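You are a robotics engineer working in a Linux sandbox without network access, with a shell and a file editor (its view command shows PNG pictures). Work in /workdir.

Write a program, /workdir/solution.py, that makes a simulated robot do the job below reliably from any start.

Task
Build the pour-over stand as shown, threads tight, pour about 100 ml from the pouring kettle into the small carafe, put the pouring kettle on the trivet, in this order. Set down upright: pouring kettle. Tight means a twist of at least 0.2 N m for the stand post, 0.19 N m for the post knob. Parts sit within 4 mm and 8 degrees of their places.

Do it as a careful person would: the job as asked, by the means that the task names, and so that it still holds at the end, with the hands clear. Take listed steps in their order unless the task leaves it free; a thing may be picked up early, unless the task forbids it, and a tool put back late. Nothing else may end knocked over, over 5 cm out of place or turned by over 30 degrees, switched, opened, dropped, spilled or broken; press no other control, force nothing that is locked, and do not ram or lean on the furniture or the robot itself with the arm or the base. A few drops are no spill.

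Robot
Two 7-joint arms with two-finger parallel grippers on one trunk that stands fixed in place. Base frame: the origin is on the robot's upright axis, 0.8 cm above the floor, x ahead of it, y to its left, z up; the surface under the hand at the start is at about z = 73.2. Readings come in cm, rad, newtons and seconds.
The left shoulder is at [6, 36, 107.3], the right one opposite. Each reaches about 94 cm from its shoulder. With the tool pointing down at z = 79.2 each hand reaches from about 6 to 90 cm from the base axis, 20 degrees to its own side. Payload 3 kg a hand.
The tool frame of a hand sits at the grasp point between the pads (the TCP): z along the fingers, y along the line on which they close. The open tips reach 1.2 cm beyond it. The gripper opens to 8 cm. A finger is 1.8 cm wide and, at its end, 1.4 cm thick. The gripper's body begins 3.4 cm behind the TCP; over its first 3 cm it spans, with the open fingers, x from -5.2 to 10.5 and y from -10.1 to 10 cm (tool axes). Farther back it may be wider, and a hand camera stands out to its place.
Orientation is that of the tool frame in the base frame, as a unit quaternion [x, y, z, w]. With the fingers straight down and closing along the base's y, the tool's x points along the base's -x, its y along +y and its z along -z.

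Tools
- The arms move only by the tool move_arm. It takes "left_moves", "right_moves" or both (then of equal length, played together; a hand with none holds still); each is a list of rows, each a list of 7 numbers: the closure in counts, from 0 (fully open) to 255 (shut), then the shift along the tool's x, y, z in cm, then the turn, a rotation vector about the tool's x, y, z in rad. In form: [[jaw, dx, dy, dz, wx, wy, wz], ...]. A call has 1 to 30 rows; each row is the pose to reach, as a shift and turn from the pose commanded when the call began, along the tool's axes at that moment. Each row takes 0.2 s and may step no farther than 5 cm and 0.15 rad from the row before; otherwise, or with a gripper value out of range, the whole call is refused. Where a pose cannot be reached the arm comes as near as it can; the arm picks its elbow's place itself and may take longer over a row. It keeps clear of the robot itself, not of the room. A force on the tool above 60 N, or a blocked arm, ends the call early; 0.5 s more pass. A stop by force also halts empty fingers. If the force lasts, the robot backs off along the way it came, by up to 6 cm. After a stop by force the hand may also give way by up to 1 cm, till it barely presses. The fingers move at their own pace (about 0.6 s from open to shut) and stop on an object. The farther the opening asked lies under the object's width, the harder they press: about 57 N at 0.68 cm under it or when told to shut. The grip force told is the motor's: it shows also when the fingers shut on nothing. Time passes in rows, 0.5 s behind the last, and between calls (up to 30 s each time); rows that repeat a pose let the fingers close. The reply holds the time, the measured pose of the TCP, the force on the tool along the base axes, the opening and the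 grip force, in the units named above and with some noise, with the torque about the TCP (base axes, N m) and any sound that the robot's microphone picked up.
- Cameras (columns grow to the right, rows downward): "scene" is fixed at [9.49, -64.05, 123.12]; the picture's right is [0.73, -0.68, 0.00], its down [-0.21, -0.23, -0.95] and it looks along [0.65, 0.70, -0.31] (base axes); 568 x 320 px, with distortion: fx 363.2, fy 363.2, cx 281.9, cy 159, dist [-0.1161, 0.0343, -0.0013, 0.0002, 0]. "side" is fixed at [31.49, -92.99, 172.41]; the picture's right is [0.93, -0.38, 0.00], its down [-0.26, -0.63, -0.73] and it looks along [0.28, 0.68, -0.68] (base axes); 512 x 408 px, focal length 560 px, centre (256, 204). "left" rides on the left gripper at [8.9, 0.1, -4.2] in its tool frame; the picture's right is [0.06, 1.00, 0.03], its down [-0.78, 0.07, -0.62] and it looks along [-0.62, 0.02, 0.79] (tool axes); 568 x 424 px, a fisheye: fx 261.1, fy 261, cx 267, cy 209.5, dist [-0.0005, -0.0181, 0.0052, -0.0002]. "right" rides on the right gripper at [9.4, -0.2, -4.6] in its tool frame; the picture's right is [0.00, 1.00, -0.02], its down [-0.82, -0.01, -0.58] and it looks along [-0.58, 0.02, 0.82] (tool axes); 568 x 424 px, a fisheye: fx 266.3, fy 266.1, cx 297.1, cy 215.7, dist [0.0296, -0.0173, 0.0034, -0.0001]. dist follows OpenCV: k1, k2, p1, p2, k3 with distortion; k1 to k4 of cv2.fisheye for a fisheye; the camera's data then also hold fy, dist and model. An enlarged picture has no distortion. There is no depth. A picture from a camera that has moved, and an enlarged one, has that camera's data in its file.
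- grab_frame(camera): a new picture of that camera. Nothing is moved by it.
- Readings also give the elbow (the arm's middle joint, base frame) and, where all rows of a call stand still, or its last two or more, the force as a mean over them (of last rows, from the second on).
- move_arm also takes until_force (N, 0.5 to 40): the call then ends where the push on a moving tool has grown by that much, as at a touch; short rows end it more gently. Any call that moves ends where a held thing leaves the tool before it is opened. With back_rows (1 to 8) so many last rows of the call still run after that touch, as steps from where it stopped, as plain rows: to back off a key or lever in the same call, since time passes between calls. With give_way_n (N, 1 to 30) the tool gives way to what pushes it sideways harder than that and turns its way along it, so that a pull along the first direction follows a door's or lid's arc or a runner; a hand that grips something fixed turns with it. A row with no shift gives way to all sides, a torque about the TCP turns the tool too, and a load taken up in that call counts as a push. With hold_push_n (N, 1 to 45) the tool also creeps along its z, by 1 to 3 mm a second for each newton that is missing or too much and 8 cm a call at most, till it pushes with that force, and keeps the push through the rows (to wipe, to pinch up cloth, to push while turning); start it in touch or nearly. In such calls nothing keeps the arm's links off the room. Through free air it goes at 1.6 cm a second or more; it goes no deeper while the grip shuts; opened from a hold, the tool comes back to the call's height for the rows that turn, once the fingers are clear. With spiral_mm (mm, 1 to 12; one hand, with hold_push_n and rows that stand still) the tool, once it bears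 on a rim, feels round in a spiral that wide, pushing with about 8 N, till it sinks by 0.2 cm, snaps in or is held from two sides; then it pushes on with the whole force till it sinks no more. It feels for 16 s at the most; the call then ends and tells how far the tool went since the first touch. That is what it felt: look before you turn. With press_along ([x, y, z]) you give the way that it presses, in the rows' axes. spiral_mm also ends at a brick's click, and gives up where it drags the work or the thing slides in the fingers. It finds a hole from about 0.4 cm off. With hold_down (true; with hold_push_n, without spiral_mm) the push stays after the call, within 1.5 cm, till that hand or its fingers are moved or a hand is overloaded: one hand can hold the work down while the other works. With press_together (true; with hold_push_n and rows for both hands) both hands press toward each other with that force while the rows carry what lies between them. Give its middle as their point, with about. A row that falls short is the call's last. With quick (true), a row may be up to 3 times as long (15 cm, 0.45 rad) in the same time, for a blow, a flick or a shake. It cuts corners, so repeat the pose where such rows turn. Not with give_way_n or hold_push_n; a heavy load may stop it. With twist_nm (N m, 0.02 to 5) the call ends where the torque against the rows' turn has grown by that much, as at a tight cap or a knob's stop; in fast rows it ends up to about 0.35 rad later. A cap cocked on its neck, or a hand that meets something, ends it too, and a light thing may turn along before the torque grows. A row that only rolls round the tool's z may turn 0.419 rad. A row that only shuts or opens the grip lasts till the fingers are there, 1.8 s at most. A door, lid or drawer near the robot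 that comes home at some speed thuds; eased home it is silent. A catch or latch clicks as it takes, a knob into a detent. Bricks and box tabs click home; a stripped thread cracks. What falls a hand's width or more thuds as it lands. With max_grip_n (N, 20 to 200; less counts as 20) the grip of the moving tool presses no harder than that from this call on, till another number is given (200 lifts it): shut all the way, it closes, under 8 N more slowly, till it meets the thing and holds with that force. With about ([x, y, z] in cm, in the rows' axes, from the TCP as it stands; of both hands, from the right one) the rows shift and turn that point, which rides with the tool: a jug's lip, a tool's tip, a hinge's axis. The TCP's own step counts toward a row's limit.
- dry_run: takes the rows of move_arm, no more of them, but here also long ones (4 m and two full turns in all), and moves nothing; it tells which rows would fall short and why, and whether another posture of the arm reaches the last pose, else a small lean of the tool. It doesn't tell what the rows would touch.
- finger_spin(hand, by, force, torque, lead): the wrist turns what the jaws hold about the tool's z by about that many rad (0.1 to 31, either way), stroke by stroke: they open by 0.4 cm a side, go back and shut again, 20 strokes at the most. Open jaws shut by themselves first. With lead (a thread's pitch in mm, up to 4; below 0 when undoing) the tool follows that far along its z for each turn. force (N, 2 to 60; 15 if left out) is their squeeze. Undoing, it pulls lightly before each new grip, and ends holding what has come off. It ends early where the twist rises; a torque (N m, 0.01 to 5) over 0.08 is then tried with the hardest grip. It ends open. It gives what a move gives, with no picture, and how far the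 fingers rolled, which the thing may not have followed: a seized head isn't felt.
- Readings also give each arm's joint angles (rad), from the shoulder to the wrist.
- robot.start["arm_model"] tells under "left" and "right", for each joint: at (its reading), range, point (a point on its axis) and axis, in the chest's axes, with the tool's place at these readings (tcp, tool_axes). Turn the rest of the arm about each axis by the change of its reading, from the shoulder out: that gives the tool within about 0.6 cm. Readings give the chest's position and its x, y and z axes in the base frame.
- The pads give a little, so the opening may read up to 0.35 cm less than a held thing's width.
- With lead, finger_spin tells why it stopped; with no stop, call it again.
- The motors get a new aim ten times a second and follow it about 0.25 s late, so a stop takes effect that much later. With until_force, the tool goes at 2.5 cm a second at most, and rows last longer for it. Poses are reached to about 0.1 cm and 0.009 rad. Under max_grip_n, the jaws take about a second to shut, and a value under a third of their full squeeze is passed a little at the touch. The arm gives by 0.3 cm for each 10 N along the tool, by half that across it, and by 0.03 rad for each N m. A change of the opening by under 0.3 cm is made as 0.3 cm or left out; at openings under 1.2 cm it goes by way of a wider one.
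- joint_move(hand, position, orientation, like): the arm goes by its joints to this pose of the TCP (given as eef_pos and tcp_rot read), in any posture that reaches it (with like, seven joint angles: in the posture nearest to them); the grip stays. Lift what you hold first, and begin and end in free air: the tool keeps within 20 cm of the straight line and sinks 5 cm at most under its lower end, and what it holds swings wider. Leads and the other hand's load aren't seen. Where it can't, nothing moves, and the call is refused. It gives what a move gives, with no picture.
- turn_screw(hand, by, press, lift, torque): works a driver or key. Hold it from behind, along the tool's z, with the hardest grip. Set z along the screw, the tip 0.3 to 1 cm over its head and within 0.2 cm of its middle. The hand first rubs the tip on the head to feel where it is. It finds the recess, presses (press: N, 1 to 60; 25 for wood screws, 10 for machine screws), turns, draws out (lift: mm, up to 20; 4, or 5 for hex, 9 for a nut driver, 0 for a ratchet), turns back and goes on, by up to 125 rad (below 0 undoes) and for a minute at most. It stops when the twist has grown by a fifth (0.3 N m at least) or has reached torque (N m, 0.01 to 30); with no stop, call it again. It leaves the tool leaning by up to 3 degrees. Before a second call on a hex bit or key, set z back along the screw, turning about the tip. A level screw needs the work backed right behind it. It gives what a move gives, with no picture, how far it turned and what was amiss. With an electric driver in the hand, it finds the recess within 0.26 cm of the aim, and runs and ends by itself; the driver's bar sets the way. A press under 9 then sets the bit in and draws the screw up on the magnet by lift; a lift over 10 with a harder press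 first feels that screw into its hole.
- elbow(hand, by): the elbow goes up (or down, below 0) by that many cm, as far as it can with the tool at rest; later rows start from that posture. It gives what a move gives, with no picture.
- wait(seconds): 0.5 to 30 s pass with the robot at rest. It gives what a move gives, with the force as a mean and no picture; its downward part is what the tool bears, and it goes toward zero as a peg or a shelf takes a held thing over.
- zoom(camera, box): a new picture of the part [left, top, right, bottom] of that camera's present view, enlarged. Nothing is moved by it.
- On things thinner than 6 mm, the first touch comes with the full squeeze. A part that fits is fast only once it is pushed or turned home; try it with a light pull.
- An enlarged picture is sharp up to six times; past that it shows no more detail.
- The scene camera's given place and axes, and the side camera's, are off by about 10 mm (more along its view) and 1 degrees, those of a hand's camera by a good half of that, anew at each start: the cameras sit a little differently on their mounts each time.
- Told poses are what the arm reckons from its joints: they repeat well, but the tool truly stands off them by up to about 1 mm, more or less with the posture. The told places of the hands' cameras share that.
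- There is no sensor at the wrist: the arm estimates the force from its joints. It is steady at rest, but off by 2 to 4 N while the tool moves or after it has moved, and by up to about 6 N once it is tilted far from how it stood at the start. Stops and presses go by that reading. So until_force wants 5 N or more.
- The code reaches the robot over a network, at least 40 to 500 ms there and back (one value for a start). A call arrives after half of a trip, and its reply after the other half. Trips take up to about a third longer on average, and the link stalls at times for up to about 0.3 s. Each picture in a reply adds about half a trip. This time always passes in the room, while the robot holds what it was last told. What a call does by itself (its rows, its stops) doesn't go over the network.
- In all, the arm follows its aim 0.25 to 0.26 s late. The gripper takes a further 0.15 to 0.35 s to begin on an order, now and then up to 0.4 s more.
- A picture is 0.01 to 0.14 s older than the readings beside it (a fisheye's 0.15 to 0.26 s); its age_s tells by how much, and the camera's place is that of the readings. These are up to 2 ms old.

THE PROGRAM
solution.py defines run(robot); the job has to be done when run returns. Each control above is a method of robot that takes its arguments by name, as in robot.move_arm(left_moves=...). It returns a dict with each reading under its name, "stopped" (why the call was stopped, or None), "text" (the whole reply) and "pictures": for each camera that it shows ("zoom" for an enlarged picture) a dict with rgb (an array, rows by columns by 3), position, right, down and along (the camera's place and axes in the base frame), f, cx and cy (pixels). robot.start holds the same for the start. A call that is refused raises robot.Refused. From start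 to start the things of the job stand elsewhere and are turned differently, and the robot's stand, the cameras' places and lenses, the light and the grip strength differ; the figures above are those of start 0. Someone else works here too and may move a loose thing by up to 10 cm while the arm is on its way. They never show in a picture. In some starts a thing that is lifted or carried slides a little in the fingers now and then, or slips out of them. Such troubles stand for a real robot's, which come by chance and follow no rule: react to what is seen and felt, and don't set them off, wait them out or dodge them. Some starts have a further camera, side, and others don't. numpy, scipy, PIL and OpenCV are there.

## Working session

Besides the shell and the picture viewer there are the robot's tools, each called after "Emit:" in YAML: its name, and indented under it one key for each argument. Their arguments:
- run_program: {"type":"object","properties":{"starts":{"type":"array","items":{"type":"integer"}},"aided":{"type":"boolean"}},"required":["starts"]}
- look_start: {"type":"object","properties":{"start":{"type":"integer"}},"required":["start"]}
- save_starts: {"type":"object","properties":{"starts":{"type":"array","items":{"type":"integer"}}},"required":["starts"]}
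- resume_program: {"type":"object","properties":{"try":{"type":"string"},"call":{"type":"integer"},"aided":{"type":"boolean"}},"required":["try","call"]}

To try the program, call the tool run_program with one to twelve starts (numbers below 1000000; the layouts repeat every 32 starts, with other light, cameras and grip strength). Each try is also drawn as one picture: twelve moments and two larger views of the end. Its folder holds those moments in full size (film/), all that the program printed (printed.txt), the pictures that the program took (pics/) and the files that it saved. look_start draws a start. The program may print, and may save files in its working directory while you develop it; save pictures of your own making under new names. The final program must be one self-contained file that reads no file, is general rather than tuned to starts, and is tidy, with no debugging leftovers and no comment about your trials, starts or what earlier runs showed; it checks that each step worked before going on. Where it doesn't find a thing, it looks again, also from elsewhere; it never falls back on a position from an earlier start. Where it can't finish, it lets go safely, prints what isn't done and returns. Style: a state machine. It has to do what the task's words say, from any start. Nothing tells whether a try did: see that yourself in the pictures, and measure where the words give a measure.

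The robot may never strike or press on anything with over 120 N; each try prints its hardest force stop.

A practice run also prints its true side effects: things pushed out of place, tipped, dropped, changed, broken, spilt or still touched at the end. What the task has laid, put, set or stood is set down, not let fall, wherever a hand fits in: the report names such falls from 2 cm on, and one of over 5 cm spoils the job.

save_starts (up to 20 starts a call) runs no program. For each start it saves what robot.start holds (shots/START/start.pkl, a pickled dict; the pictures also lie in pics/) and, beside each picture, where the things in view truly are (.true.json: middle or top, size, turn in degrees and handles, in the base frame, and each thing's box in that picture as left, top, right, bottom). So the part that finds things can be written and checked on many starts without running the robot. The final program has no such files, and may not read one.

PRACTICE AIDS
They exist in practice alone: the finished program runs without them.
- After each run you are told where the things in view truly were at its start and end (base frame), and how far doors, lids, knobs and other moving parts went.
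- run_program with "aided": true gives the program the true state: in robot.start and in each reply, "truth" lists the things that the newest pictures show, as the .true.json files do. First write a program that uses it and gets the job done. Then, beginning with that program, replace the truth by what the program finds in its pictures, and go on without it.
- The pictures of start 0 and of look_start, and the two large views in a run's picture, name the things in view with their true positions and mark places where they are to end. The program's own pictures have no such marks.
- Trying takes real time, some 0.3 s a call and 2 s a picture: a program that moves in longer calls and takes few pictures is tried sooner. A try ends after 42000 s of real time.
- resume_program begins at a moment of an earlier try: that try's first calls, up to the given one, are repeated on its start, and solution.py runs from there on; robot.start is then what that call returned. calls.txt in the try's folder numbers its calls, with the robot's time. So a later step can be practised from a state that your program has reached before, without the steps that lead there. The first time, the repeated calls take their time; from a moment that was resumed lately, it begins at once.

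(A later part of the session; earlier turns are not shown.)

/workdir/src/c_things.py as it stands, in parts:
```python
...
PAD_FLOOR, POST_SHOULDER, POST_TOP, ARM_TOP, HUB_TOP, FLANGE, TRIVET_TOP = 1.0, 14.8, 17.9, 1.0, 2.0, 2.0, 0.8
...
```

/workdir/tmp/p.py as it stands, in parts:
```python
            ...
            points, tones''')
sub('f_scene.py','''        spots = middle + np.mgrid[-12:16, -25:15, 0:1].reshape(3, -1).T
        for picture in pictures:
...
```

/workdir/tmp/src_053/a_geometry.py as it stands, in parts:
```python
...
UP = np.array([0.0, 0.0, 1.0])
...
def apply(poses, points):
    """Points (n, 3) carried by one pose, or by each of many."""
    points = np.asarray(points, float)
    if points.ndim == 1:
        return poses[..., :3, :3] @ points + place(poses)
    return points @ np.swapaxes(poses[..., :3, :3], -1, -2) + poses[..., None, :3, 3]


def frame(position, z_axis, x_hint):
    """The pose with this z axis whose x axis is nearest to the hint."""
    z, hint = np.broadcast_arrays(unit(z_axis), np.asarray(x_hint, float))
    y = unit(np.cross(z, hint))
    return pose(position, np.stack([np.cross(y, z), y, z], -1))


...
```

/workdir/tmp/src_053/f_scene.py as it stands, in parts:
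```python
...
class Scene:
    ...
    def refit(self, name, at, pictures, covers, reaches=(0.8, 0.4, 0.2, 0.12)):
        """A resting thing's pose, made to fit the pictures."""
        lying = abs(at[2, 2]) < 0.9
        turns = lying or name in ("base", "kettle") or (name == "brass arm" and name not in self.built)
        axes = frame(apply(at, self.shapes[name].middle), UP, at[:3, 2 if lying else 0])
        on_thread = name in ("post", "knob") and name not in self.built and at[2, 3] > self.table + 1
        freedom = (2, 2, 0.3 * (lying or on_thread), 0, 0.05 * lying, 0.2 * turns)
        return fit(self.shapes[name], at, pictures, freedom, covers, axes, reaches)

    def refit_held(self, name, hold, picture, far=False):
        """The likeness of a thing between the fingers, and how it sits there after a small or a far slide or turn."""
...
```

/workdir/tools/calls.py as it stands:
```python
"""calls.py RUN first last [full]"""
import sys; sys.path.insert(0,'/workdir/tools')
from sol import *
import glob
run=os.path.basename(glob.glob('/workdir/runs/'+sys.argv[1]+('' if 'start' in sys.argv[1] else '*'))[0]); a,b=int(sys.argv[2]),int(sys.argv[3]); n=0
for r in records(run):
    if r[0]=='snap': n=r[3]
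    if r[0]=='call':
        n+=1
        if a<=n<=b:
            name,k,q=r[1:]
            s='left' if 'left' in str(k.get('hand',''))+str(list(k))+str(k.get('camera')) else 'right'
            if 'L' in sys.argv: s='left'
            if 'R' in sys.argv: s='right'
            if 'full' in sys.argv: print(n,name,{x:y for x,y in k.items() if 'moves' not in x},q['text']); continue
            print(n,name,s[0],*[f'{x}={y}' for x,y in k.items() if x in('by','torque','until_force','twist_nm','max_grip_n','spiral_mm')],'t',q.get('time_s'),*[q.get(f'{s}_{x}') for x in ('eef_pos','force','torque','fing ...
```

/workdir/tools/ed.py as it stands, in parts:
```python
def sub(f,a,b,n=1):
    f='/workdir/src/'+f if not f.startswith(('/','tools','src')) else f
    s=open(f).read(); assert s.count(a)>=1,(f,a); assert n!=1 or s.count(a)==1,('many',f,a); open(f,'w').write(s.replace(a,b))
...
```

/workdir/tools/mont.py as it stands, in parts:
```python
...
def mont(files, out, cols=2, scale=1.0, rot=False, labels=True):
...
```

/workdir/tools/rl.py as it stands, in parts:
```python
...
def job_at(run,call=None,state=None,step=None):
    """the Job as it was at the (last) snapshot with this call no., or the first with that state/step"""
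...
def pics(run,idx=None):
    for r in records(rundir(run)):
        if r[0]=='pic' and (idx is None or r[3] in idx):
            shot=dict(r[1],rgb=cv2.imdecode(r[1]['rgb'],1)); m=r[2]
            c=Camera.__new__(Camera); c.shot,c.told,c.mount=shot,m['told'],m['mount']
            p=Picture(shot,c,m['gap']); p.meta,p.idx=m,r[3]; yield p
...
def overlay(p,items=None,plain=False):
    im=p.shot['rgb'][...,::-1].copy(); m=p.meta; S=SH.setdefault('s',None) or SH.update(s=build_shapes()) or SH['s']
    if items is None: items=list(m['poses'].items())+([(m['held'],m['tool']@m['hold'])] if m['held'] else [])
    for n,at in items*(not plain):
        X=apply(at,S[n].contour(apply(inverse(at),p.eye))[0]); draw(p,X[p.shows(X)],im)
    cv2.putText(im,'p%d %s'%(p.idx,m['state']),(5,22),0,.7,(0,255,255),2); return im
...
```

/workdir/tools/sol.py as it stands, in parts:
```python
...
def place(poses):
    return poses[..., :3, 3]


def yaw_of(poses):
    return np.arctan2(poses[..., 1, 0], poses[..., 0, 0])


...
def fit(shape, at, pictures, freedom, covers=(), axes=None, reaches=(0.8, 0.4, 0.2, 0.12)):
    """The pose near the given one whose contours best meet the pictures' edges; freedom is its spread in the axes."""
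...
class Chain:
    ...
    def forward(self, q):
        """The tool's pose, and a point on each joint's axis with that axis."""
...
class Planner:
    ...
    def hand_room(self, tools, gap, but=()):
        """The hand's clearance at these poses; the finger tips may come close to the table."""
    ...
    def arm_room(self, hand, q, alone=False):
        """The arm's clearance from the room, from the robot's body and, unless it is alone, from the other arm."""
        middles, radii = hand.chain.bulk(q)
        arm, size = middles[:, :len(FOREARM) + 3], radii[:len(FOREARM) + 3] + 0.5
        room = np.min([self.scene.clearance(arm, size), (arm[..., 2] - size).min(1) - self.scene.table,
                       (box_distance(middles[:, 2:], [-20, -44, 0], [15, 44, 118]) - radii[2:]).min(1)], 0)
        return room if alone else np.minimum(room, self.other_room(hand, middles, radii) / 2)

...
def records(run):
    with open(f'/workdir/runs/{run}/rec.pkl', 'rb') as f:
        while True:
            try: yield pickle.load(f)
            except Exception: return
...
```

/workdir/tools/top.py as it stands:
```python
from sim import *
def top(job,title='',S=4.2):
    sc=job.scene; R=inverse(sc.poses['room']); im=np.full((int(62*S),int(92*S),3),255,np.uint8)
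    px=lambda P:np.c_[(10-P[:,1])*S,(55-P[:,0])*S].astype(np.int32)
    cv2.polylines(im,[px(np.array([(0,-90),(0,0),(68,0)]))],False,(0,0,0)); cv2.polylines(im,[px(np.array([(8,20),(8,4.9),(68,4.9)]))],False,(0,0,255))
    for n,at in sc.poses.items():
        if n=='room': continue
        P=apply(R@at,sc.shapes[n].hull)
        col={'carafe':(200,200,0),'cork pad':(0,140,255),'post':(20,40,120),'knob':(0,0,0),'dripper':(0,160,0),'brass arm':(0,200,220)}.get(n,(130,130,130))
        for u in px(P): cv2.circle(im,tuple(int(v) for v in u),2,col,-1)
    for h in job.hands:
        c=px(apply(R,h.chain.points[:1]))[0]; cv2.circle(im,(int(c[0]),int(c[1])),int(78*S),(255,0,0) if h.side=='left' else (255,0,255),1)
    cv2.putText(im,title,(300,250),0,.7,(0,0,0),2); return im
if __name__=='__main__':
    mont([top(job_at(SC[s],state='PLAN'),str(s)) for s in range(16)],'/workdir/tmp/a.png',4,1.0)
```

View /workdir/tmp/a.png

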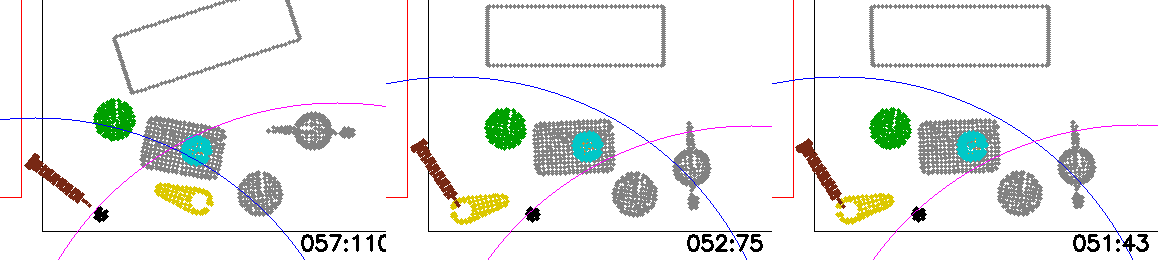

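```bash
cd /workdir && PYTHONPATH=tools python - <<'E'
from ed import *
sub('f_scene.py','''        return fit(self.shapes[name], at, pictures, freedom, covers, axes, reaches)

    def refit_held''','''        at = fit(self.shapes[name], at, pictures, freedom, covers, axes, reaches)
        if lying and name == "post":  # neither end can lie in the table
            foot, top = np.maximum(apply(at, [0 * UP, POST_SHOULDER * UP]), [-np.inf, -np.inf, self.table + 0.95])
            return frame(foot, top - foot, at[:3, 0])
        return at

    def refit_held''')
E
cat src/a_geometry.py; python tools/build.py dev
```

```text
from contextlib import suppress
from copy import copy
from dataclasses import dataclass
from enum import Enum
from itertools import combinations
from typing import NamedTuple

import cv2
import numpy as np
from scipy import ndimage
from scipy.sparse import csgraph
from scipy.spatial.transform import Rotation

UP = np.array([0.0, 0.0, 1.0])


# ---------------------------------------------------------------- geometry (cm, rad; poses are 4x4)

def unit(v):
    v = np.asarray(v, float)
    return v / np.maximum(np.linalg.norm(v, axis=-1, keepdims=True), 1e-12)


def norm(v):
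    return np.linalg.norm(v, axis=-1)


def wrap(angle):
    return (angle + np.pi) % (2 * np.pi) - np.pi


def heading(angle):
    return np.stack([np.cos(angle), np.sin(angle), np.zeros_like(angle)], -1)


def slanting(bearings, slopes):
    """Directions toward the bearings that point down by the slopes."""
    return heading(bearings) * np.cos(slopes)[:, None] - UP * np.sin(slopes)[:, None]


def pose(position=(0, 0, 0), rotation=np.eye(3)):
    position, rotation = np.asarray(position, float), np.asarray(rotation, float)
    out = np.zeros(np.broadcast_shapes(position.shape[:-1], rotation.shape[:-2]) + (4, 4))
    out[..., :3, :3], out[..., :3, 3], out[..., 3, 3] = rotation, position, 1
    return out


def shift(x=0.0, y=0.0, z=0.0):
    return pose(np.stack(np.broadcast_arrays(x, y, z), -1))


def turn(x=0.0, y=0.0, z=0.0):
    vector = np.stack(np.broadcast_arrays(x, y, z), -1).astype(float)
    matrices = Rotation.from_rotvec(vector.reshape(-1, 3)).as_matrix()
    return pose(rotation=matrices.reshape(vector.shape[:-1] + (3, 3)))


def rotvec(poses):
    vectors = Rotation.from_matrix(poses[..., :3, :3].reshape(-1, 3, 3)).as_rotvec()
    return vectors.reshape(poses.shape[:-2] + (3,))


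def inverse(poses):
    back = np.swapaxes(poses[..., :3, :3], -1, -2)
    return pose(-(back @ poses[..., :3, 3:])[..., 0], back)


def place(poses):
    return poses[..., :3, 3]


def yaw_of(poses):
    return np.arctan2(poses[..., 1, 0], poses[..., 0, 0])


def apply(poses, points):
    """Points (n, 3) carried by one pose, or by each of many."""
    points = np.asarray(points, float)
    if points.ndim == 1:
        return poses[..., :3, :3] @ points + place(poses)
    return points @ np.swapaxes(poses[..., :3, :3], -1, -2) + poses[..., None, :3, 3]


def frame(position, z_axis, x_hint):
    """The pose with this z axis whose x axis is nearest to the hint."""
    z, hint = np.broadcast_arrays(unit(z_axis), np.asarray(x_hint, float))
    y = unit(np.cross(z, hint))
    return pose(position, np.stack([np.cross(y, z), y, z], -1))


def blend(a, b, share):
    """The pose that share of the straight way from a to b."""
    out = a @ turn(*np.moveaxis(rotvec(inverse(a) @ b) * share, -1, 0))
    out[..., :3, 3] = place(a) + (place(b) - place(a)) * share
    return out


def apart(a, b):
    """Distance and angle between poses."""
    return norm(place(a) - place(b)), norm(rotvec(inverse(a) @ b))


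def all_round(count):
    return turn(z=np.arange(count) * 2 * np.pi / count)


def box_distance(points, low, high):
    beyond = np.maximum(low - points, points - high)
    return norm(np.maximum(beyond, 0)) + np.minimum(beyond.max(-1), 0)
2102 lines
```

Emit:
run_program:
  starts: [16,17,18,19,20,21,128,129,130,138]
  aided: true

```text
start 16: the program ran to its end; ended at 491 s after 302 calls; force stops 0; side effects: none; picture: runs/059_start16/film.png
truly, at the start (base frame, cm): cork pad middle [64.0, 6.6, 74.8], turned -4.0 degrees; small carafe middle [79.5, 19.6, 80.3], turned -158.0 degrees; brass arm middle [65.7, -5.2, 75.1], turned -90.0 degrees; cone dripper middle [83.8, 8.4, 77.7], turned -100.0 degrees; stand post middle [68.9, 15.4, 75.5], turned -88.0 degrees; post knob middle [62.9, 24.8, 75.1], turned 74.0 degrees; pouring kettle middle [75.0, -37.2, 79.2], turned -16.0 degrees; trivet top [64.3, -19.3, 74.9], turned 165.0 degrees
truly, at the end (base frame, cm): cork pad middle [78.1, -11.0, 76.2], turned -47.0 degrees; small carafe middle [78.3, -11.1, 82.8], turned 113.0 degrees; brass arm middle [78.0, -7.2, 91.4], turned -89.0 degrees; cone dripper middle [83.8, 8.4, 77.7], turned -100.0 degrees; stand post middle [77.9, -1.8, 84.9], turned 32.0 degrees; post knob middle [62.9, 24.8, 75.1], turned 74.0 degrees; pouring kettle middle [75.0, -37.2, 79.2], turned -16.0 degrees; trivet top [64.3, -19.3, 74.9], turned 165.0 degrees
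truly, parts that move: sample box inner wall turns from 90 (shut) to 0 (open) degrees: -0 at the start, -0 to -0 on the way, -0 at the end; sample box wall top turns from 90 (shut) to 0 (open) degrees: -0 at the start, -0 to -0 on the way, -0 at the end; sample box front wall turns from 90 (shut) to 0 (open) degrees: -0 at the start, -0 to -0 on the way, -0 at the end; sample box left front ear turns from 90 (shut) to 0 (open) degrees: -0 at the start, -0 to -0 on the way, -0 at the end
Trouble in PLAN: no way was found to take the knob
Trouble in PLAN: no way was found to take the knob
Trouble in PLAN: no way was found to take the knob
Trouble in PLAN: no way was found to take the knob
Trouble in PLAN: no way was found to take the knob
Trouble in PLAN: no way was found to take the knob
poured 0 cpu 51

start 17: the program ran to its end; ended at 1012 s after 613 calls; force stops 0; side effects: none; picture: runs/059_start17/film.png
truly, at the start (base frame, cm): cork pad middle [56.6, 36.3, 74.1], turned 106.0 degrees; small carafe middle [61.7, 50.4, 79.5], turned 149.0 degrees; brass arm middle [56.0, 20.5, 74.4], turned -67.0 degrees; cone dripper middle [78.6, 47.6, 76.9], turned -116.0 degrees; stand post middle [50.7, 47.3, 74.4], turned -110.0 degrees; post knob middle [50.7, 41.5, 74.3], turned 124.0 degrees; pouring kettle middle [73.4, -5.9, 78.5], turned -3.0 degrees; trivet top [68.9, 4.9, 74.1], turned -154.0 degrees
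truly, at the end (base frame, cm): cork pad middle [73.2, 19.8, 75.5], turned 60.0 degrees; small carafe middle [73.0, 19.7, 82.0], turned 102.0 degrees; brass arm middle [72.2, 23.6, 90.9], turned -78.0 degrees; cone dripper middle [73.0, 19.8, 92.2], turned -163.0 degrees; stand post middle [71.1, 28.9, 84.1], turned 40.0 degrees; post knob middle [71.1, 28.8, 92.8], turned 85.0 degrees; pouring kettle middle [68.3, 5.1, 79.3], turned -15.0 degrees; trivet top [68.9, 4.9, 74.1], turned -154.0 degrees
truly, parts that move: sample box inner wall turns from 90 (shut) to 0 (open) degrees: -0 at the start, -0 to -0 on the way, -0 at the end; sample box wall top turns from 90 (shut) to 0 (open) degrees: -0 at the start, -0 to -0 on the way, -0 at the end; sample box front wall turns from 90 (shut) to 0 (open) degrees: -0 at the start, -0 to -0 on the way, -0 at the end; sample box left front ear turns from 90 (shut) to 0 (open) degrees: -0 at the start, -0 to -0 on the way, -0 at the end; sample box right front ear turns from 90 (shut) to 0 (open) degrees: -0 at the start, -0 to -0 on the way, -0 at the end; sample box right side turns from 90 (shut) to 0 (open) degrees: -0 at the start, -0 to -0 on the way, -0 at the end
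poured 102 cpu 55

start 18: the program ran to its end; ended at 837 s after 521 calls; force stops 0; side effects: none; picture: runs/059_start18/film.png
truly, at the start (base frame, cm): cork pad middle [64.7, 28.2, 75.4], turned 82.0 degrees; small carafe middle [59.9, 36.4, 80.9], turned 116.0 degrees; brass arm middle [59.1, 13.1, 75.7], turned -81.0 degrees; cone dripper middle [80.6, 38.2, 78.3], turned -51.0 degrees; stand post middle [79.0, 27.5, 76.1], turned -164.0 degrees; post knob middle [54.9, 22.4, 75.7], turned -111.0 degrees; pouring kettle middle [70.9, -21.5, 79.8], turned 1.0 degrees; trivet top [61.8, -8.1, 75.4], turned 173.0 degrees; trivet middle [61.8, -8.1, 75.1], turned -97.0 degrees
truly, at the end (base frame, cm): cork pad middle [74.1, 7.4, 76.8], turned -7.0 degrees; small carafe middle [73.9, 7.4, 83.4], turned 72.0 degrees; brass arm middle [73.0, 11.1, 92.2], turned -75.0 degrees; cone dripper middle [73.9, 7.3, 93.6], turned -79.0 degrees; stand post middle [71.6, 16.3, 85.5], turned -88.0 degrees; post knob middle [71.6, 16.3, 94.2], turned -136.0 degrees; pouring kettle middle [61.2, -8.2, 80.6], turned 0.0 degrees; trivet top [61.8, -8.1, 75.4], turned 173.0 degrees
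truly, parts that move: sample box inner wall turns from 90 (shut) to 0 (open) degrees: -0 at the start, -0 to -0 on the way, -0 at the end; sample box wall top turns from 90 (shut) to 0 (open) degrees: -0 at the start, -0 to -0 on the way, -0 at the end; sample box front wall turns from 90 (shut) to 0 (open) degrees: -0 at the start, -0 to -0 on the way, -0 at the end; sample box left front ear turns from 90 (shut) to 0 (open) degrees: -0 at the start, -0 to -0 on the way, -0 at the end; sample box right front ear turns from 90 (shut) to 0 (open) degrees: -0 at the start, -0 to -0 on the way, -0 at the end; sample box right side turns from 90 (shut) to 0 (open) degrees: -0 at the start, -0 to -0 on the way, -0 at the end; sample box left side turns from 90 (shut) to 0 (open) degrees: -0 at the start, -0 to -0 on the way, -0 at the end
poured 107 cpu 56

start 19: the program ran to its end; ended at 1018 s after 565 calls; force stops 0; side effects: none; picture: runs/059_start19/film.png
truly, at the start (base frame, cm): cork pad middle [64.6, 44.2, 74.8], turned -119.0 degrees; small carafe middle [72.4, 52.3, 80.3], turned 42.0 degrees; brass arm middle [67.2, 23.8, 75.1], turned -87.0 degrees; cone dripper middle [82.7, 51.8, 77.7], turned 87.0 degrees; stand post middle [76.9, 39.9, 75.5], turned 24.0 degrees; post knob middle [77.4, 46.1, 75.1], turned -127.0 degrees; pouring kettle middle [83.5, -5.2, 79.2], turned 178.0 degrees; trivet top [72.1, 9.1, 74.9], turned -157.0 degrees
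truly, at the end (base frame, cm): cork pad middle [79.0, 22.8, 76.2], turned -159.0 degrees; small carafe middle [79.0, 22.6, 82.8], turned 17.0 degrees; brass arm middle [79.7, 26.6, 91.6], turned -101.0 degrees; cone dripper middle [78.8, 22.8, 93.0], turned 77.0 degrees; stand post middle [80.7, 31.9, 84.9], turned -139.0 degrees; post knob middle [80.7, 31.9, 93.6], turned 107.0 degrees; pouring kettle middle [72.8, 9.2, 80.0], turned 180.0 degrees; trivet top [72.1, 9.1, 74.9], turned -157.0 degrees
truly, parts that move: sample box inner wall turns from 90 (shut) to 0 (open) degrees: -0 at the start, -0 to -0 on the way, -0 at the end; sample box wall top turns from 90 (shut) to 0 (open) degrees: -0 at the start, -0 to -0 on the way, -0 at the end; sample box front wall turns from 90 (shut) to 0 (open) degrees: -0 at the start, -0 to -0 on the way, -0 at the end; sample box left front ear turns from 90 (shut) to 0 (open) degrees: -0 at the start, -0 to -0 on the way, -0 at the end; sample box right front ear turns from 90 (shut) to 0 (open) degrees: -0 at the start, -0 to -0 on the way, -0 at the end; sample box right side turns from 90 (shut) to 0 (open) degrees: -0 at the start, -0 to -0 on the way, -0 at the end; sample box right back ear turns from 90 (shut) to 0 (open) degrees: 0 at the start, 0 to 0 on the way, 0 at the end; sample box back wall turns from 90 (shut) to 0 (open) degrees: -0 at the start, -0 to -0 on the way, -0 at the end
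Trouble in LIFT: the post has left the fingers
poured 98 cpu 60

start 20: the program ran to its end; ended at 146 s after 90 calls; force stops 0; side effects: none; picture: runs/059_start20/film.png
truly, at the start (base frame, cm): cork pad middle [90.1, -14.4, 74.0], turned 64.0 degrees; small carafe middle [71.5, 7.6, 79.5], turned -120.0 degrees; brass arm middle [75.4, -40.9, 74.3], turned -25.0 degrees; cone dripper middle [83.3, 2.6, 76.9], turned -122.0 degrees; stand post middle [71.9, -6.0, 74.7], turned -179.0 degrees; post knob middle [58.4, -20.0, 74.2], turned -94.0 degrees; pouring kettle middle [63.3, -47.5, 78.4], turned 164.0 degrees; trivet top [58.8, -32.8, 74.0], turned 168.0 degrees
truly, at the end (base frame, cm): cork pad middle [95.1, -6.2, 74.0], turned 63.0 degrees; small carafe middle [71.5, 7.6, 79.5], turned -120.0 degrees; brass arm middle [75.4, -40.9, 74.3], turned -25.0 degrees; cone dripper middle [83.3, 2.6, 76.9], turned -122.0 degrees; stand post middle [71.9, -6.0, 74.7], turned -179.0 degrees; post knob middle [58.4, -20.0, 74.2], turned -94.0 degrees; pouring kettle middle [63.3, -47.5, 78.4], turned 164.0 degrees; trivet top [58.8, -32.8, 74.0], turned 168.0 degrees; stand base middle [75.1, -20.4, 74.8], turned -58.0 degrees; pour-over stand leaflet middle [102.6, -36.1, 86.6], turned -110.0 degrees; lid middle [113.6, 23.8, 100.2], turned -133.0 degrees
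truly, parts that move: sample box inner wall turns from 90 (shut) to 0 (open) degrees: -0 at the start, -0 to -0 on the way, -0 at the end; sample box wall top turns from 90 (shut) to 0 (open) degrees: -0 at the start, -0 to -0 on the way, -0 at the end; sample box left front ear turns from 90 (shut) to 0 (open) degrees: -0 at the start, -0 to -0 on the way, -0 at the end; sample box front wall turns from 90 (shut) to 0 (open) degrees: -0 at the start, -0 to -0 on the way, -0 at the end
Trouble in PICK: the cork pad has been moved
Trouble in PLAN: no way was found to take the cork pad
Trouble in PLAN: no way was found to take the cork pad
Trouble in CHECK: the cork pad is not in its place
Trouble in PLAN: no way was found to take the cork pad
Trouble in PLAN: no way was found to take the cork pad
poured 0 cpu 24

start 21: the program ran to its end; ended at 987 s after 576 calls; force stops 0; side effects: none; picture: runs/059_start21/film.png
truly, at the start (base frame, cm): cork pad middle [66.6, 6.3, 74.4], turned 98.0 degrees; small carafe middle [91.3, 9.5, 79.8], turned 147.0 degrees; brass arm middle [63.8, -9.7, 74.7], turned -112.0 degrees; cone dripper middle [72.5, 18.3, 77.3], turned 47.0 degrees; stand post middle [61.3, 19.4, 74.8], turned 148.0 degrees; post knob middle [77.4, 2.8, 74.6], turned 130.0 degrees; pouring kettle middle [65.2, -42.8, 78.8], turned -32.0 degrees; trivet top [62.0, -26.8, 74.4], turned 161.0 degrees
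truly, at the end (base frame, cm): cork pad middle [75.9, -14.1, 75.8], turned 99.0 degrees; small carafe middle [75.8, -14.0, 82.3], turned 160.0 degrees; brass arm middle [76.0, -10.2, 91.2], turned -91.0 degrees; cone dripper middle [75.9, -14.1, 92.6], turned 32.0 degrees; stand post middle [76.0, -4.8, 84.4], turned 87.0 degrees; post knob middle [76.0, -4.8, 93.1], turned -128.0 degrees; pouring kettle middle [61.4, -26.5, 79.6], turned -30.0 degrees; trivet top [62.0, -26.8, 74.4], turned 161.0 degrees
truly, parts that move: sample box inner wall turns from 90 (shut) to 0 (open) degrees: -0 at the start, -0 to -0 on the way, -0 at the end; sample box wall top turns from 90 (shut) to 0 (open) degrees: -0 at the start, -0 to -0 on the way, -0 at the end; sample box front wall turns from 90 (shut) to 0 (open) degrees: -0 at the start, -0 to -0 on the way, -0 at the end; sample box left front ear turns from 90 (shut) to 0 (open) degrees: -0 at the start, -0 to -0 on the way, -0 at the end; sample box right front ear turns from 90 (shut) to 0 (open) degrees: -0 at the start, -0 to -0 on the way, -0 at the end; sample box right side turns from 90 (shut) to 0 (open) degrees: -0 at the start, -0 to -0 on the way, -0 at the end; sample box left side turns from 90 (shut) to 0 (open) degrees: -0 at the start, -0 to -0 on the way, -0 at the end
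poured 100 cpu 65

start 128: the program ran to its end; ended at 809 s after 509 calls; force stops 0; side effects: none; picture: runs/059_start128/film.png
truly, at the start (base frame, cm): cork pad middle [62.5, 13.9, 73.9], turned -75.0 degrees; small carafe middle [70.0, 16.1, 79.3], turned -132.0 degrees; brass arm middle [59.6, -2.7, 74.2], turned 116.0 degrees; cone dripper middle [81.8, 12.9, 76.7], turned -177.0 degrees; stand post middle [62.5, 27.8, 74.6], turned -170.0 degrees; post knob middle [58.8, 20.1, 74.1], turned -63.0 degrees; pouring kettle middle [76.2, -31.9, 78.3], turned -170.0 degrees; trivet top [71.3, -19.2, 73.9], turned 174.0 degrees
truly, at the end (base frame, cm): cork pad middle [77.0, -4.7, 75.3], turned -27.0 degrees; small carafe middle [76.9, -4.8, 81.8], turned -148.0 degrees; brass arm middle [74.1, -2.1, 90.7], turned -43.0 degrees; cone dripper middle [76.9, -4.7, 92.0], turned -160.0 degrees; stand post middle [70.1, 1.6, 83.9], turned -42.0 degrees; post knob middle [70.1, 1.6, 92.6], turned -70.0 degrees; pouring kettle middle [71.9, -19.0, 79.1], turned -165.0 degrees; trivet top [71.3, -19.2, 73.9], turned 174.0 degrees
truly, parts that move: sample box inner wall turns from 90 (shut) to 0 (open) degrees: -0 at the start, -0 to -0 on the way, -0 at the end; sample box wall top turns from 90 (shut) to 0 (open) degrees: -0 at the start, -0 to -0 on the way, -0 at the end; sample box front wall turns from 90 (shut) to 0 (open) degrees: -0 at the start, -0 to -0 on the way, -0 at the end; sample box left front ear turns from 90 (shut) to 0 (open) degrees: -0 at the start, -0 to -0 on the way, -0 at the end; sample box right front ear turns from 90 (shut) to 0 (open) degrees: -0 at the start, -0 to -0 on the way, -0 at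 the end; sample box right side turns from 90 (shut) to 0 (open) degrees: -0 at the start, -0 to -0 on the way, -0 at the end
poured 99 cpu 55

start 129: the program ran to its end; ended at 967 s after 611 calls; force stops 0; side effects: none; picture: runs/059_start129/film.png
truly, at the start (base frame, cm): cork pad middle [66.8, 25.3, 73.9], turned -93.0 degrees; small carafe middle [73.5, 40.3, 79.4], turned -32.0 degrees; brass arm middle [67.0, 9.7, 74.2], turned -76.0 degrees; cone dripper middle [89.3, 29.6, 76.8], turned -49.0 degrees; stand post middle [72.4, 32.5, 74.7], turned 141.0 degrees; post knob middle [60.7, 35.6, 74.2], turned 170.0 degrees; pouring kettle middle [79.8, -18.2, 78.4], turned -162.0 degrees; trivet top [71.8, -7.5, 74.0], turned -155.0 degrees; trivet middle [71.8, -7.5, 73.6], turned -65.0 degrees
truly, at the end (base frame, cm): cork pad middle [83.2, 8.4, 75.3], turned -122.0 degrees; small carafe middle [83.3, 8.2, 81.9], turned -148.0 degrees; brass arm middle [80.8, 11.5, 90.7], turned -50.0 degrees; cone dripper middle [83.2, 8.6, 92.1], turned -54.0 degrees; stand post middle [77.2, 15.6, 84.0], turned -111.0 degrees; post knob middle [77.2, 15.6, 92.7], turned 125.0 degrees; pouring kettle middle [72.3, -7.1, 79.2], turned -135.0 degrees; trivet top [71.8, -7.5, 74.0], turned -155.0 degrees
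truly, parts that move: sample box inner wall turns from 90 (shut) to 0 (open) degrees: -0 at the start, -0 to -0 on the way, -0 at the end; sample box wall top turns from 90 (shut) to 0 (open) degrees: -0 at the start, -0 to -0 on the way, -0 at the end; sample box front wall turns from 90 (shut) to 0 (open) degrees: -0 at the start, -0 to -0 on the way, -0 at the end; sample box right front ear turns from 90 (shut) to 0 (open) degrees: -0 at the start, -0 to -0 on the way, -0 at the end; sample box left front ear turns from 90 (shut) to 0 (open) degrees: -0 at the start, -0 to -0 on the way, -0 at the end; sample box right side turns from 90 (shut) to 0 (open) degrees: -0 at the start, -0 to -0 on the way, -0 at the end
Trouble in SEAT: the cork pad has left the fingers
poured 99 cpu 56

start 130: the program ran to its end; ended at 1086 s after 625 calls; force stops 0; side effects: po kettle is still touched; picture: runs/059_start130/film.png
truly, at the start (base frame, cm): cork pad middle [81.1, 22.1, 75.1], turned 99.0 degrees; small carafe middle [71.6, 21.5, 80.6], turned -105.0 degrees; brass arm middle [60.2, 0.7, 75.4], turned -90.0 degrees; cone dripper middle [81.3, 12.2, 78.0], turned 119.0 degrees; stand post middle [61.4, 26.7, 75.7], turned 152.0 degrees; post knob middle [58.4, 12.8, 75.4], turned -38.0 degrees; pouring kettle middle [81.5, -25.2, 79.5], turned 174.0 degrees; trivet top [61.4, -20.0, 75.1], turned -160.0 degrees; trivet middle [61.4, -20.0, 74.8], turned -70.0 degrees
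truly, at the end (base frame, cm): cork pad middle [71.8, -7.8, 76.5], turned -43.0 degrees; small carafe middle [72.0, -7.8, 83.1], turned -150.0 degrees; brass arm middle [72.9, -4.1, 91.9], turned -105.0 degrees; cone dripper middle [72.0, -7.8, 93.3], turned 100.0 degrees; stand post middle [74.3, 1.1, 85.2], turned 157.0 degrees; post knob middle [74.3, 1.1, 93.9], turned -1.0 degrees; pouring kettle middle [77.0, -26.5, 79.6], turned -178.0 degrees; trivet top [61.4, -20.0, 75.1], turned -160.0 degrees; trivet middle [61.4, -20.0, 74.8], turned -70.0 degrees; sample box inner wall middle [67.6, -43.8, 74.6], turned to -0.0 degrees (shut 90.0, open 0.0); sample box wall top middle [67.4, -46.8, 74.6], turned to -0.0 degrees (shut 90.0, open 0.0); stand base middle [72.6, -4.7, 75.9], turned -106.0 degrees; sample box front wall middle [67.2, -49.7, 74.6], turned to -0.0 degrees (shut 90.0, open 0.0); sample tin middle [83.7, -46.3, 75.5], turned -96.0 degrees; sample box right front ear middle [56.4, -49.0, 74.6], turned to -0.0 degrees (shut 90.0, open 0.0); sample box left front ear middle [78.0, -50.6, 74.6], turned to -0.0 degrees (shut 90.0, open 0.0)
truly, parts that move: sample box inner wall turns from 90 (shut) to 0 (open) degrees: -0 at the start, -0 to -0 on the way, -0 at the end; sample box wall top turns from 90 (shut) to 0 (open) degrees: -0 at the start, -0 to -0 on the way, -0 at the end; sample box front wall turns from 90 (shut) to 0 (open) degrees: -0 at the start, -0 to -0 on the way, -0 at the end; sample box left front ear turns from 90 (shut) to 0 (open) degrees: -0 at the start, -0 to -0 on the way, -0 at the end; sample box right front ear turns from 90 (shut) to 0 (open) degrees: -0 at the start, -0 to -0 on the way, -0 at the end; sample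 box right side turns from 90 (shut) to 0 (open) degrees: -0 at the start, -0 to -0 on the way, -0 at the end; sample box right back ear turns from 90 (shut) to 0 (open) degrees: 0 at the start, 0 to 0 on the way, 0 at the end; sample box right lid wing turns from 90 (shut) to 0 (open) degrees: 0 at the start, 0 to 0 on the way, 0 at the end
Trouble in SEAT: the kettle did not come to rest in its place
Trouble in SEAT: the kettle did not come to rest in its place
Trouble in SEAT: the kettle did not come to rest in its place
Trouble in SEAT: the kettle did not come to rest in its place
Trouble in SEAT: the kettle did not come to rest in its place
Trouble in SEAT: the kettle did not come to rest in its place
poured 98 cpu 76

start 138: the program ran to its end; ended at 936 s after 572 calls; force stops 1, the hardest at 108 N; side effects: none; picture: runs/059_start138/film.png
truly, at the start (base frame, cm): cork pad middle [54.7, 26.9, 74.7], turned -76.0 degrees; small carafe middle [76.6, 37.3, 80.2], turned -38.0 degrees; brass arm middle [58.3, 14.7, 75.0], turned -75.0 degrees; cone dripper middle [71.3, 48.0, 77.6], turned -47.0 degrees; stand post middle [51.6, 42.5, 75.4], turned 131.0 degrees; post knob middle [69.7, 35.9, 75.0], turned -145.0 degrees; pouring kettle middle [72.8, -8.3, 79.1], turned -158.0 degrees; trivet top [64.6, 0.1, 74.8], turned -168.0 degrees
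truly, at the end (base frame, cm): cork pad middle [75.4, 14.8, 76.1], turned -150.0 degrees; small carafe middle [75.5, 14.7, 82.7], turned -82.0 degrees; brass arm middle [75.2, 18.7, 91.5], turned -89.0 degrees; cone dripper middle [75.4, 14.8, 92.9], turned -131.0 degrees; stand post middle [75.1, 24.1, 84.8], turned -166.0 degrees; post knob middle [75.1, 24.1, 93.5], turned -178.0 degrees; pouring kettle middle [65.0, 0.7, 79.9], turned -135.0 degrees; trivet top [64.6, 0.1, 74.8], turned -168.0 degrees
truly, parts that move: sample box inner wall turns from 90 (shut) to 0 (open) degrees: -0 at the start, -0 to -0 on the way, -0 at the end; sample box wall top turns from 90 (shut) to 0 (open) degrees: -0 at the start, -0 to -0 on the way, -0 at the end; sample box front wall turns from 90 (shut) to 0 (open) degrees: -0 at the start, -0 to -0 on the way, -0 at the end; sample box left front ear turns from 90 (shut) to 0 (open) degrees: -0 at the start, -0 to -0 on the way, -0 at the end; sample box right front ear turns from 90 (shut) to 0 (open) degrees: -0 at the start, -0 to -0 on the way, -0 at the end; sample box right side turns from 90 (shut) to 0 (open) degrees: -0 at the start, -0 to -0 on the way, -0 at the end
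Trouble in CARRY: the left hand did not arrive: stopped (left hand): the force on the tool passed its limit at 108 N (the readings are from after the stop); the commanded pose is now the measured one
poured 97 cpu 55
```

```bash
cd /workdir
grep -n -B12 -A14 "^Trouble" runs/059_start138/log.txt | cut -c1-170; echo; grep -n -m2 -B16 -A3 "^Trouble" runs/059_start130/log.txt | cut -c1-170
```

```text
179-RELEASE ['brass arm'] left  call 284 t 454.3 cpu 36 cost 0.8
180-CHECK ['brass arm'] left  call 286 t 458.7 cpu 36 cost 0.8
181-    measure p89 base by=[ 0.06 -0.02 -0.  ] like=1.49 err=[ 0.05  0.03 -0.13]
182-    check p89 brass arm off=[-0.06  0.04 -0.03] rot=[ 0.72  3.03 -0.1 ] like=1.46 err=[ 0.   -0.02 -0.15]
183-PLAN ['knob'] left  call 287 t 458.7 cpu 36 cost 0.8
184-PICK ['knob'] left  call 287 t 458.7 cpu 36 cost 2.1
185-    measure p91 knob by=[ 0.02 -0.03  0.  ] like=1.49 err=[-0.02  0.08 -0.18]
186-    measure p92 knob by=[0.   0.01 0.  ] like=1.48 err=[-0.02  0.09 -0.18]
187-LIFT ['knob'] left  call 297 t 475.6 cpu 37 cost 2.1
188-    hold p93 knob by=[-0.01  0.   -0.06] rot=[-0.   -0.06  0.  ] like=1.42 err=[ 0.03  0.04 -0.14]
189-CARRY ['knob'] left  call 299 t 478.0 cpu 37 cost 2.1
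190-    ! joint_move  stopped (left hand): the force on the tool passed its limit at 108 N (the readings are from after the stop); the commanded pose is {'stops so far': 
191:Trouble in CARRY: the left hand did not arrive: stopped (left hand): the force on the tool passed its limit at 108 N (the readings are from after the stop); the comma
192-RECOVER ['knob'] left  call 300 t 480.8 cpu 38 cost 1.0
193-SEARCH ['knob'] left  call 300 t 480.8 cpu 38 cost 1.0
194-PLAN ['knob'] left  call 300 t 480.8 cpu 38 cost 1.0
195-    hold p94 knob by=[ 0.02 -0.    0.12] rot=[ 0.   0.1 -0. ] like=1.4 err=[ 0.17  0.21 -0.17]
196-CARRY ['knob'] left  call 301 t 480.8 cpu 38 cost 1.0
197-    ! joint_move   {'stops so far': '1, the hardest at 108 N'}
198-    ! move_arm   {'stops so far': '1, the hardest at 108 N'}
199-AIM ['knob'] left  call 303 t 485.2 cpu 38 cost 0.9
200-    hold p95 knob by=[0.   0.   0.02] rot=[0.   0.02 0.  ] like=1.43 err=[ 0.08  0.09 -0.18]
201-    measure p97 base by=[-0.01 -0.    0.  ] like=1.52 err=[ 0.04  0.03 -0.13]
202-    measure p97 post by=[0.02 0.07 0.  ] like=1.46 err=[ 0.06  0.09 -0.18]
203-    ! move_arm   {'stops so far': '1, the hardest at 108 N'}
204-    hold p98 knob by=[-0.  0.  0.] rot=[ 0.   -0.01 -0.  ] like=1.45 err=[ 0.13  0.11 -0.19]
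205-    aim p98 miss=[0.06 0.02]

334-    pour p183 tilt=29.64 poured=97.64 ml=97.64 wet=True merit=0.87
335-    hold p184 kettle by=[ 0.01 -0.    0.03] rot=[0.   0.39 0.26] like=1.34 err=[0.07 0.09 0.27]
336-    pour p185 tilt=29.64 poured=97.64 ml=97.64 wet=True merit=0.86
337-    hold p186 kettle by=[ 0.01 -0.    0.03] rot=[0.01 0.36 0.25] like=1.34 err=[0.08 0.09 0.27]
338-    pour p187 tilt=29.64 poured=97.64 ml=97.64 wet=True merit=0.86
339-PLAN ['kettle'] right  call 551 t 949.4 cpu 71 cost 3.7
340-    hold p188 kettle by=[ 0.01 -0.    0.02] rot=[0.02 0.09 0.11] like=1.32 err=[-0.11  0.04  0.22]
341-CARRY ['kettle'] right  call 552 t 949.4 cpu 71 cost 3.7
342-AIM ['kettle'] right  call 557 t 962.6 cpu 71 cost 3.7
343-    hold p189 kettle by=[ 0.01 -0.    0.  ] rot=[0.03 0.08 0.03] like=1.32 err=[-0.06 -0.05  0.25]
344-    measure p191 trivet by=[0.04 0.34 0.  ] like=1.42 err=[ 0.04  0.18 -0.29]
345-    hold p192 kettle by=[-0.   -0.    0.01] rot=[ 0.   -0.08 -0.03] like=1.35 err=[-0.04  0.02  0.26]
346-    aim p192 miss=[-0.   -0.03]
347-SEAT ['kettle'] right  call 562 t 965.6 cpu 71 cost 3.7
348-    hold p193 kettle by=[ 0.   -0.    0.01] rot=[0.02 0.11 0.11] like=1.35 err=[-0.07  0.04  0.19]
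349-    seat p193 high=0.64
350:Trouble in SEAT: the kettle did not come to rest in its place
351-RECOVER ['kettle'] right  call 566 t 973.3 cpu 72 cost 3.7
352-SEARCH ['kettle'] right  call 567 t 975.9 cpu 72 cost 3.7
353-PLAN ['kettle'] right  call 567 t 975.9 cpu 72 cost 3.7
354-    hold p194 kettle by=[-0.   -0.   -0.01] rot=[ 0.02 -0.09 -0.12] like=1.34 err=[-0.11 -0.    0.24]
355-CARRY ['kettle'] right  call 568 t 975.9 cpu 72 cost 3.7
356-AIM ['kettle'] right  call 570 t 985.0 cpu 72 cost 3.7
357-    hold p195 kettle by=[ 0.   -0.    0.01] rot=[ 0.02 -0.01  0.05] like=1.31 err=[-0.13 -0.01  0.28]
358-    measure p197 trivet by=[-0.05  0.05  0.  ] like=1.41 err=[-0.01  0.24 -0.29]
359-    hold p198 kettle by=[-0.   -0.    0.01] rot=[ 0.01 -0.06  0.03] like=1.36 err=[-0.01  0.01  0.26]
360-    aim p198 miss=[-0.03  0.04]
361-SEAT ['kettle'] right  call 575 t 988.0 cpu 72 cost 3.7
362-    hold p199 kettle by=[ 0.   -0.    0.01] rot=[0.02 0.15 0.09] like=1.35 err=[-0.04  0.    0.27]
363-    seat p199 high=0.62
364:Trouble in SEAT: the kettle did not come to rest in its place
365-RECOVER ['kettle'] right  call 579 t 995.7 cpu 73 cost 3.7
366-SEARCH ['kettle'] right  call 580 t 998.2 cpu 73 cost 3.7
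367-PLAN ['kettle'] right  call 580 t 998.2 cpu 73 cost 3.7
```

```bash
cd /workdir/tools && python calls.py 059_start138 299 300 full | cut -c1-1500; grep -n "measure.*base" ../runs/059_start138/log.txt | awk '{print $3,$5,$6,$7,$8}' | tr '\n' ';' | cut -c1-1200; cat > ../tmp/t4.py <<'E'
import sys; sys.path.insert(0,'/workdir/tools')
from top import *
job=job_at('059:138',call=299); P=job.planner; sc=job.scene; h=job.hand
n=0
for r in records('059_start138'):
    if r[0]=='call':
        n+=1
        if n==300: like=np.array(r[2]['like']); got=np.array(r[3]['left_joint angles']); print(r[2]['position'])
print(h.q,like,got)
qs=np.linspace(h.q,like,11); T=h.chain.forward(qs)[0]
print(np.c_[place(T),P.hand_room(T,h.gap),P.arm_room(h,qs)])
print('room',place(sc.poses['room']),np.degrees(yaw_of(sc.poses['room'])),h.tool)
mont([top(job,'138')]+[overlay(p) for p in pics('059:138',[90,96])],'/workdir/tmp/a.png',3,1.0)
E
python ../tmp/t4.py
```

```text
299 zoom {'camera': 'left', 'box': [248, 275, 378, 398]} 3.39 times; it has an f, cx and cy of its own
300 joint_move {'hand': 'left', 'position': [73.07071630285883, 64.97097591611599, 142.83367920523614], 'orientation': [-0.600177137785426, 0.6296913200647211, -0.20354873627215125, 0.44927069421102117], 'like': [0.08268109853015583, 0.15699602053619283, -0.5503719864597378, 1.424174688232958, 0.2828853217596554, 0.5642631049273712, 0.9520023695677782]} time_s: 480.8
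left_eef_pos: [77.22, 60.72, 132.93]
left_tcp_rot: [-0.593, 0.682, -0.19, 0.383]
left_force: [3.2, -0.3, -0.1]
left_torque: [-0.07, 0.35, 0.1]
left_finger_gap: 2.55
left_grasp_force: 32.5
left_joint angles: [0.038, 0.227, -0.428, 1.496, 0.291, 0.567, 0.923]
left_elbow: [20.49, 38.9, 136.4]
right_eef_pos: [38.96, -56.19, 137.85]
right_tcp_rot: [-0.66, 0.748, -0.068, 0.022]
right_force: [1.7, 0.6, -2.0]
right_torque: [-0.19, 0.1, -0.14]
right_finger_gap: 7.99
right_grasp_force: 0.0
right_joint angles: [-0.517, -0.499, -0.023, 1.803, -0.009, 1.696, -1.986]
right_elbow: [-1.02, -32.3, 139.01]
chest position: [0.05, -0.0, 107.3]
chest axes: [[1.0, 0.0004, -0.0005], [-0.0004, 1.0, 0.0], [0.0005, 0.0, 1.0]]
stops so far: 1, the hardest at 108 N
stopped (left hand): the force on the tool passed its limit at 108 N (the readings are from after the stop); the commanded pose is now the measured one
p22 by=[-0.09 -0.01 0. ];p24 by=[ 0.01 -0. -0.;p31 by=[-0.01 -0.01 0. ];p35 by=[-0.08 0. 0. ];p49 by=[ 0.05 -0.05 -0.;p53 by=[ 0.04 0.01 -0.;p54 by=[ 0.09 0.01 -0.;p55 by=[-0.03 0.12 0. ];p56 by=[-0.05 -0.29 0. ];p57 by=[-0.05 0.07 0. ];p58 by=[-0.02 0.07 0. ];p59 by=[ 0.1 -0.05 0.;p60 by=[ 0.1 0.06 -0.;p61 by=[ 0.04 0.15 -0.;p62 by=[-0.01 -0.01 -0. ];p63 by=[-0.01 0.05 -0. ];p64 by=[-0. 0.07 -0. ];p65 by=[ 0.12 -0.03 -0.;p66 by=[ 0.06 0.01 -0.;p67 by=[ 0.14 -0.04 -0.;p68 by=[-0.05 0.1 -0. ];p69 by=[ 0.18 0.02 -0.;p70 by=[ 0.11 -0.06 -0.;p71 by=[ 0.05 0.01 -0.;p72 by=[ 0.19 -0.01 -0.;p73 by=[ 0.08 -0.04 -0.;p74 by=[ 0.09 -0.02 -0.;p75 by=[ 0.14 0.03 -0.;p76 by=[ 0.06 -0.03 -0.;p77 by=[ 0.11 -0.01 -0.;p78 by=[ 0.11 -0.01 -0.;p79 by=[ 0.1 0.01 -0.;p80 by=[-0. 0. -0.] like=1.51;p87 by=[-0.01 -0.02 -0. ];p89 by=[ 0.06 -0.02 -0.;p97 by=[-0.01 -0. 0. ];p100 by=[-0.08 -0. -0. ];p101 by=[ 0.13 0.05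 -0.;p102 by=[-0.02 0.06 -0. ];p103 by=[ 0.1 -0.02 -0.;p104 by=[ 0.06 0.01 -0.;p105 by=[ 0.05 0.01 -0.;p106 by=[-0.06 0.08 -0. ];p107 by=[ 0.06 0.01 -0.;p108 by=[ 0. -0.03 -0.;p109 by=[ 0.05 0.01 -0.;p110 by=[-0.05 0.03 -0. ];p111 by=[ 0.03 -0.02 -0.;p112 by=[-0.09 -0.19 -0. ];p113 by=[-0.01 0.05
[73.07071630285883, 64.97097591611599, 142.83367920523614]
[ 0.03  0.67 -0.03  1.86  0.04  0.6   1.02] [ 0.08  0.16 -0.55  1.42  0.28  0.56  0.95] [ 0.04  0.23 -0.43  1.5   0.29  0.57  0.92]
[[ 69.73  35.88  79.34   2.42   4.72]
 [ 73.1   38.86  84.61   3.74   5.  ]
 [ 75.88  41.87  90.31   4.89   5.  ]
 [ 78.04  44.89  96.39   5.     5.  ]
 [ 79.52  47.9  102.77   5.     5.  ]
 [ 80.29  50.89 109.38   4.48   5.  ]
 [ 80.33  53.84 116.12   4.54   5.  ]
 [ 79.63  56.74 122.92   5.     5.  ]
 [ 78.18  59.57 129.7    5.     5.  ]
 [ 75.99  62.32 136.36   5.     5.  ]
 [ 73.07  64.97 142.83   5.     5.  ]]
room [44.8  46.4  73.87] 13.881196917536483 [[-0.5  -0.87  0.   69.74]
 [-0.87  0.5  -0.   35.95]
 [ 0.   -0.01 -1.   79.35]
 [ 0.    0.    0.    1.  ]]
```

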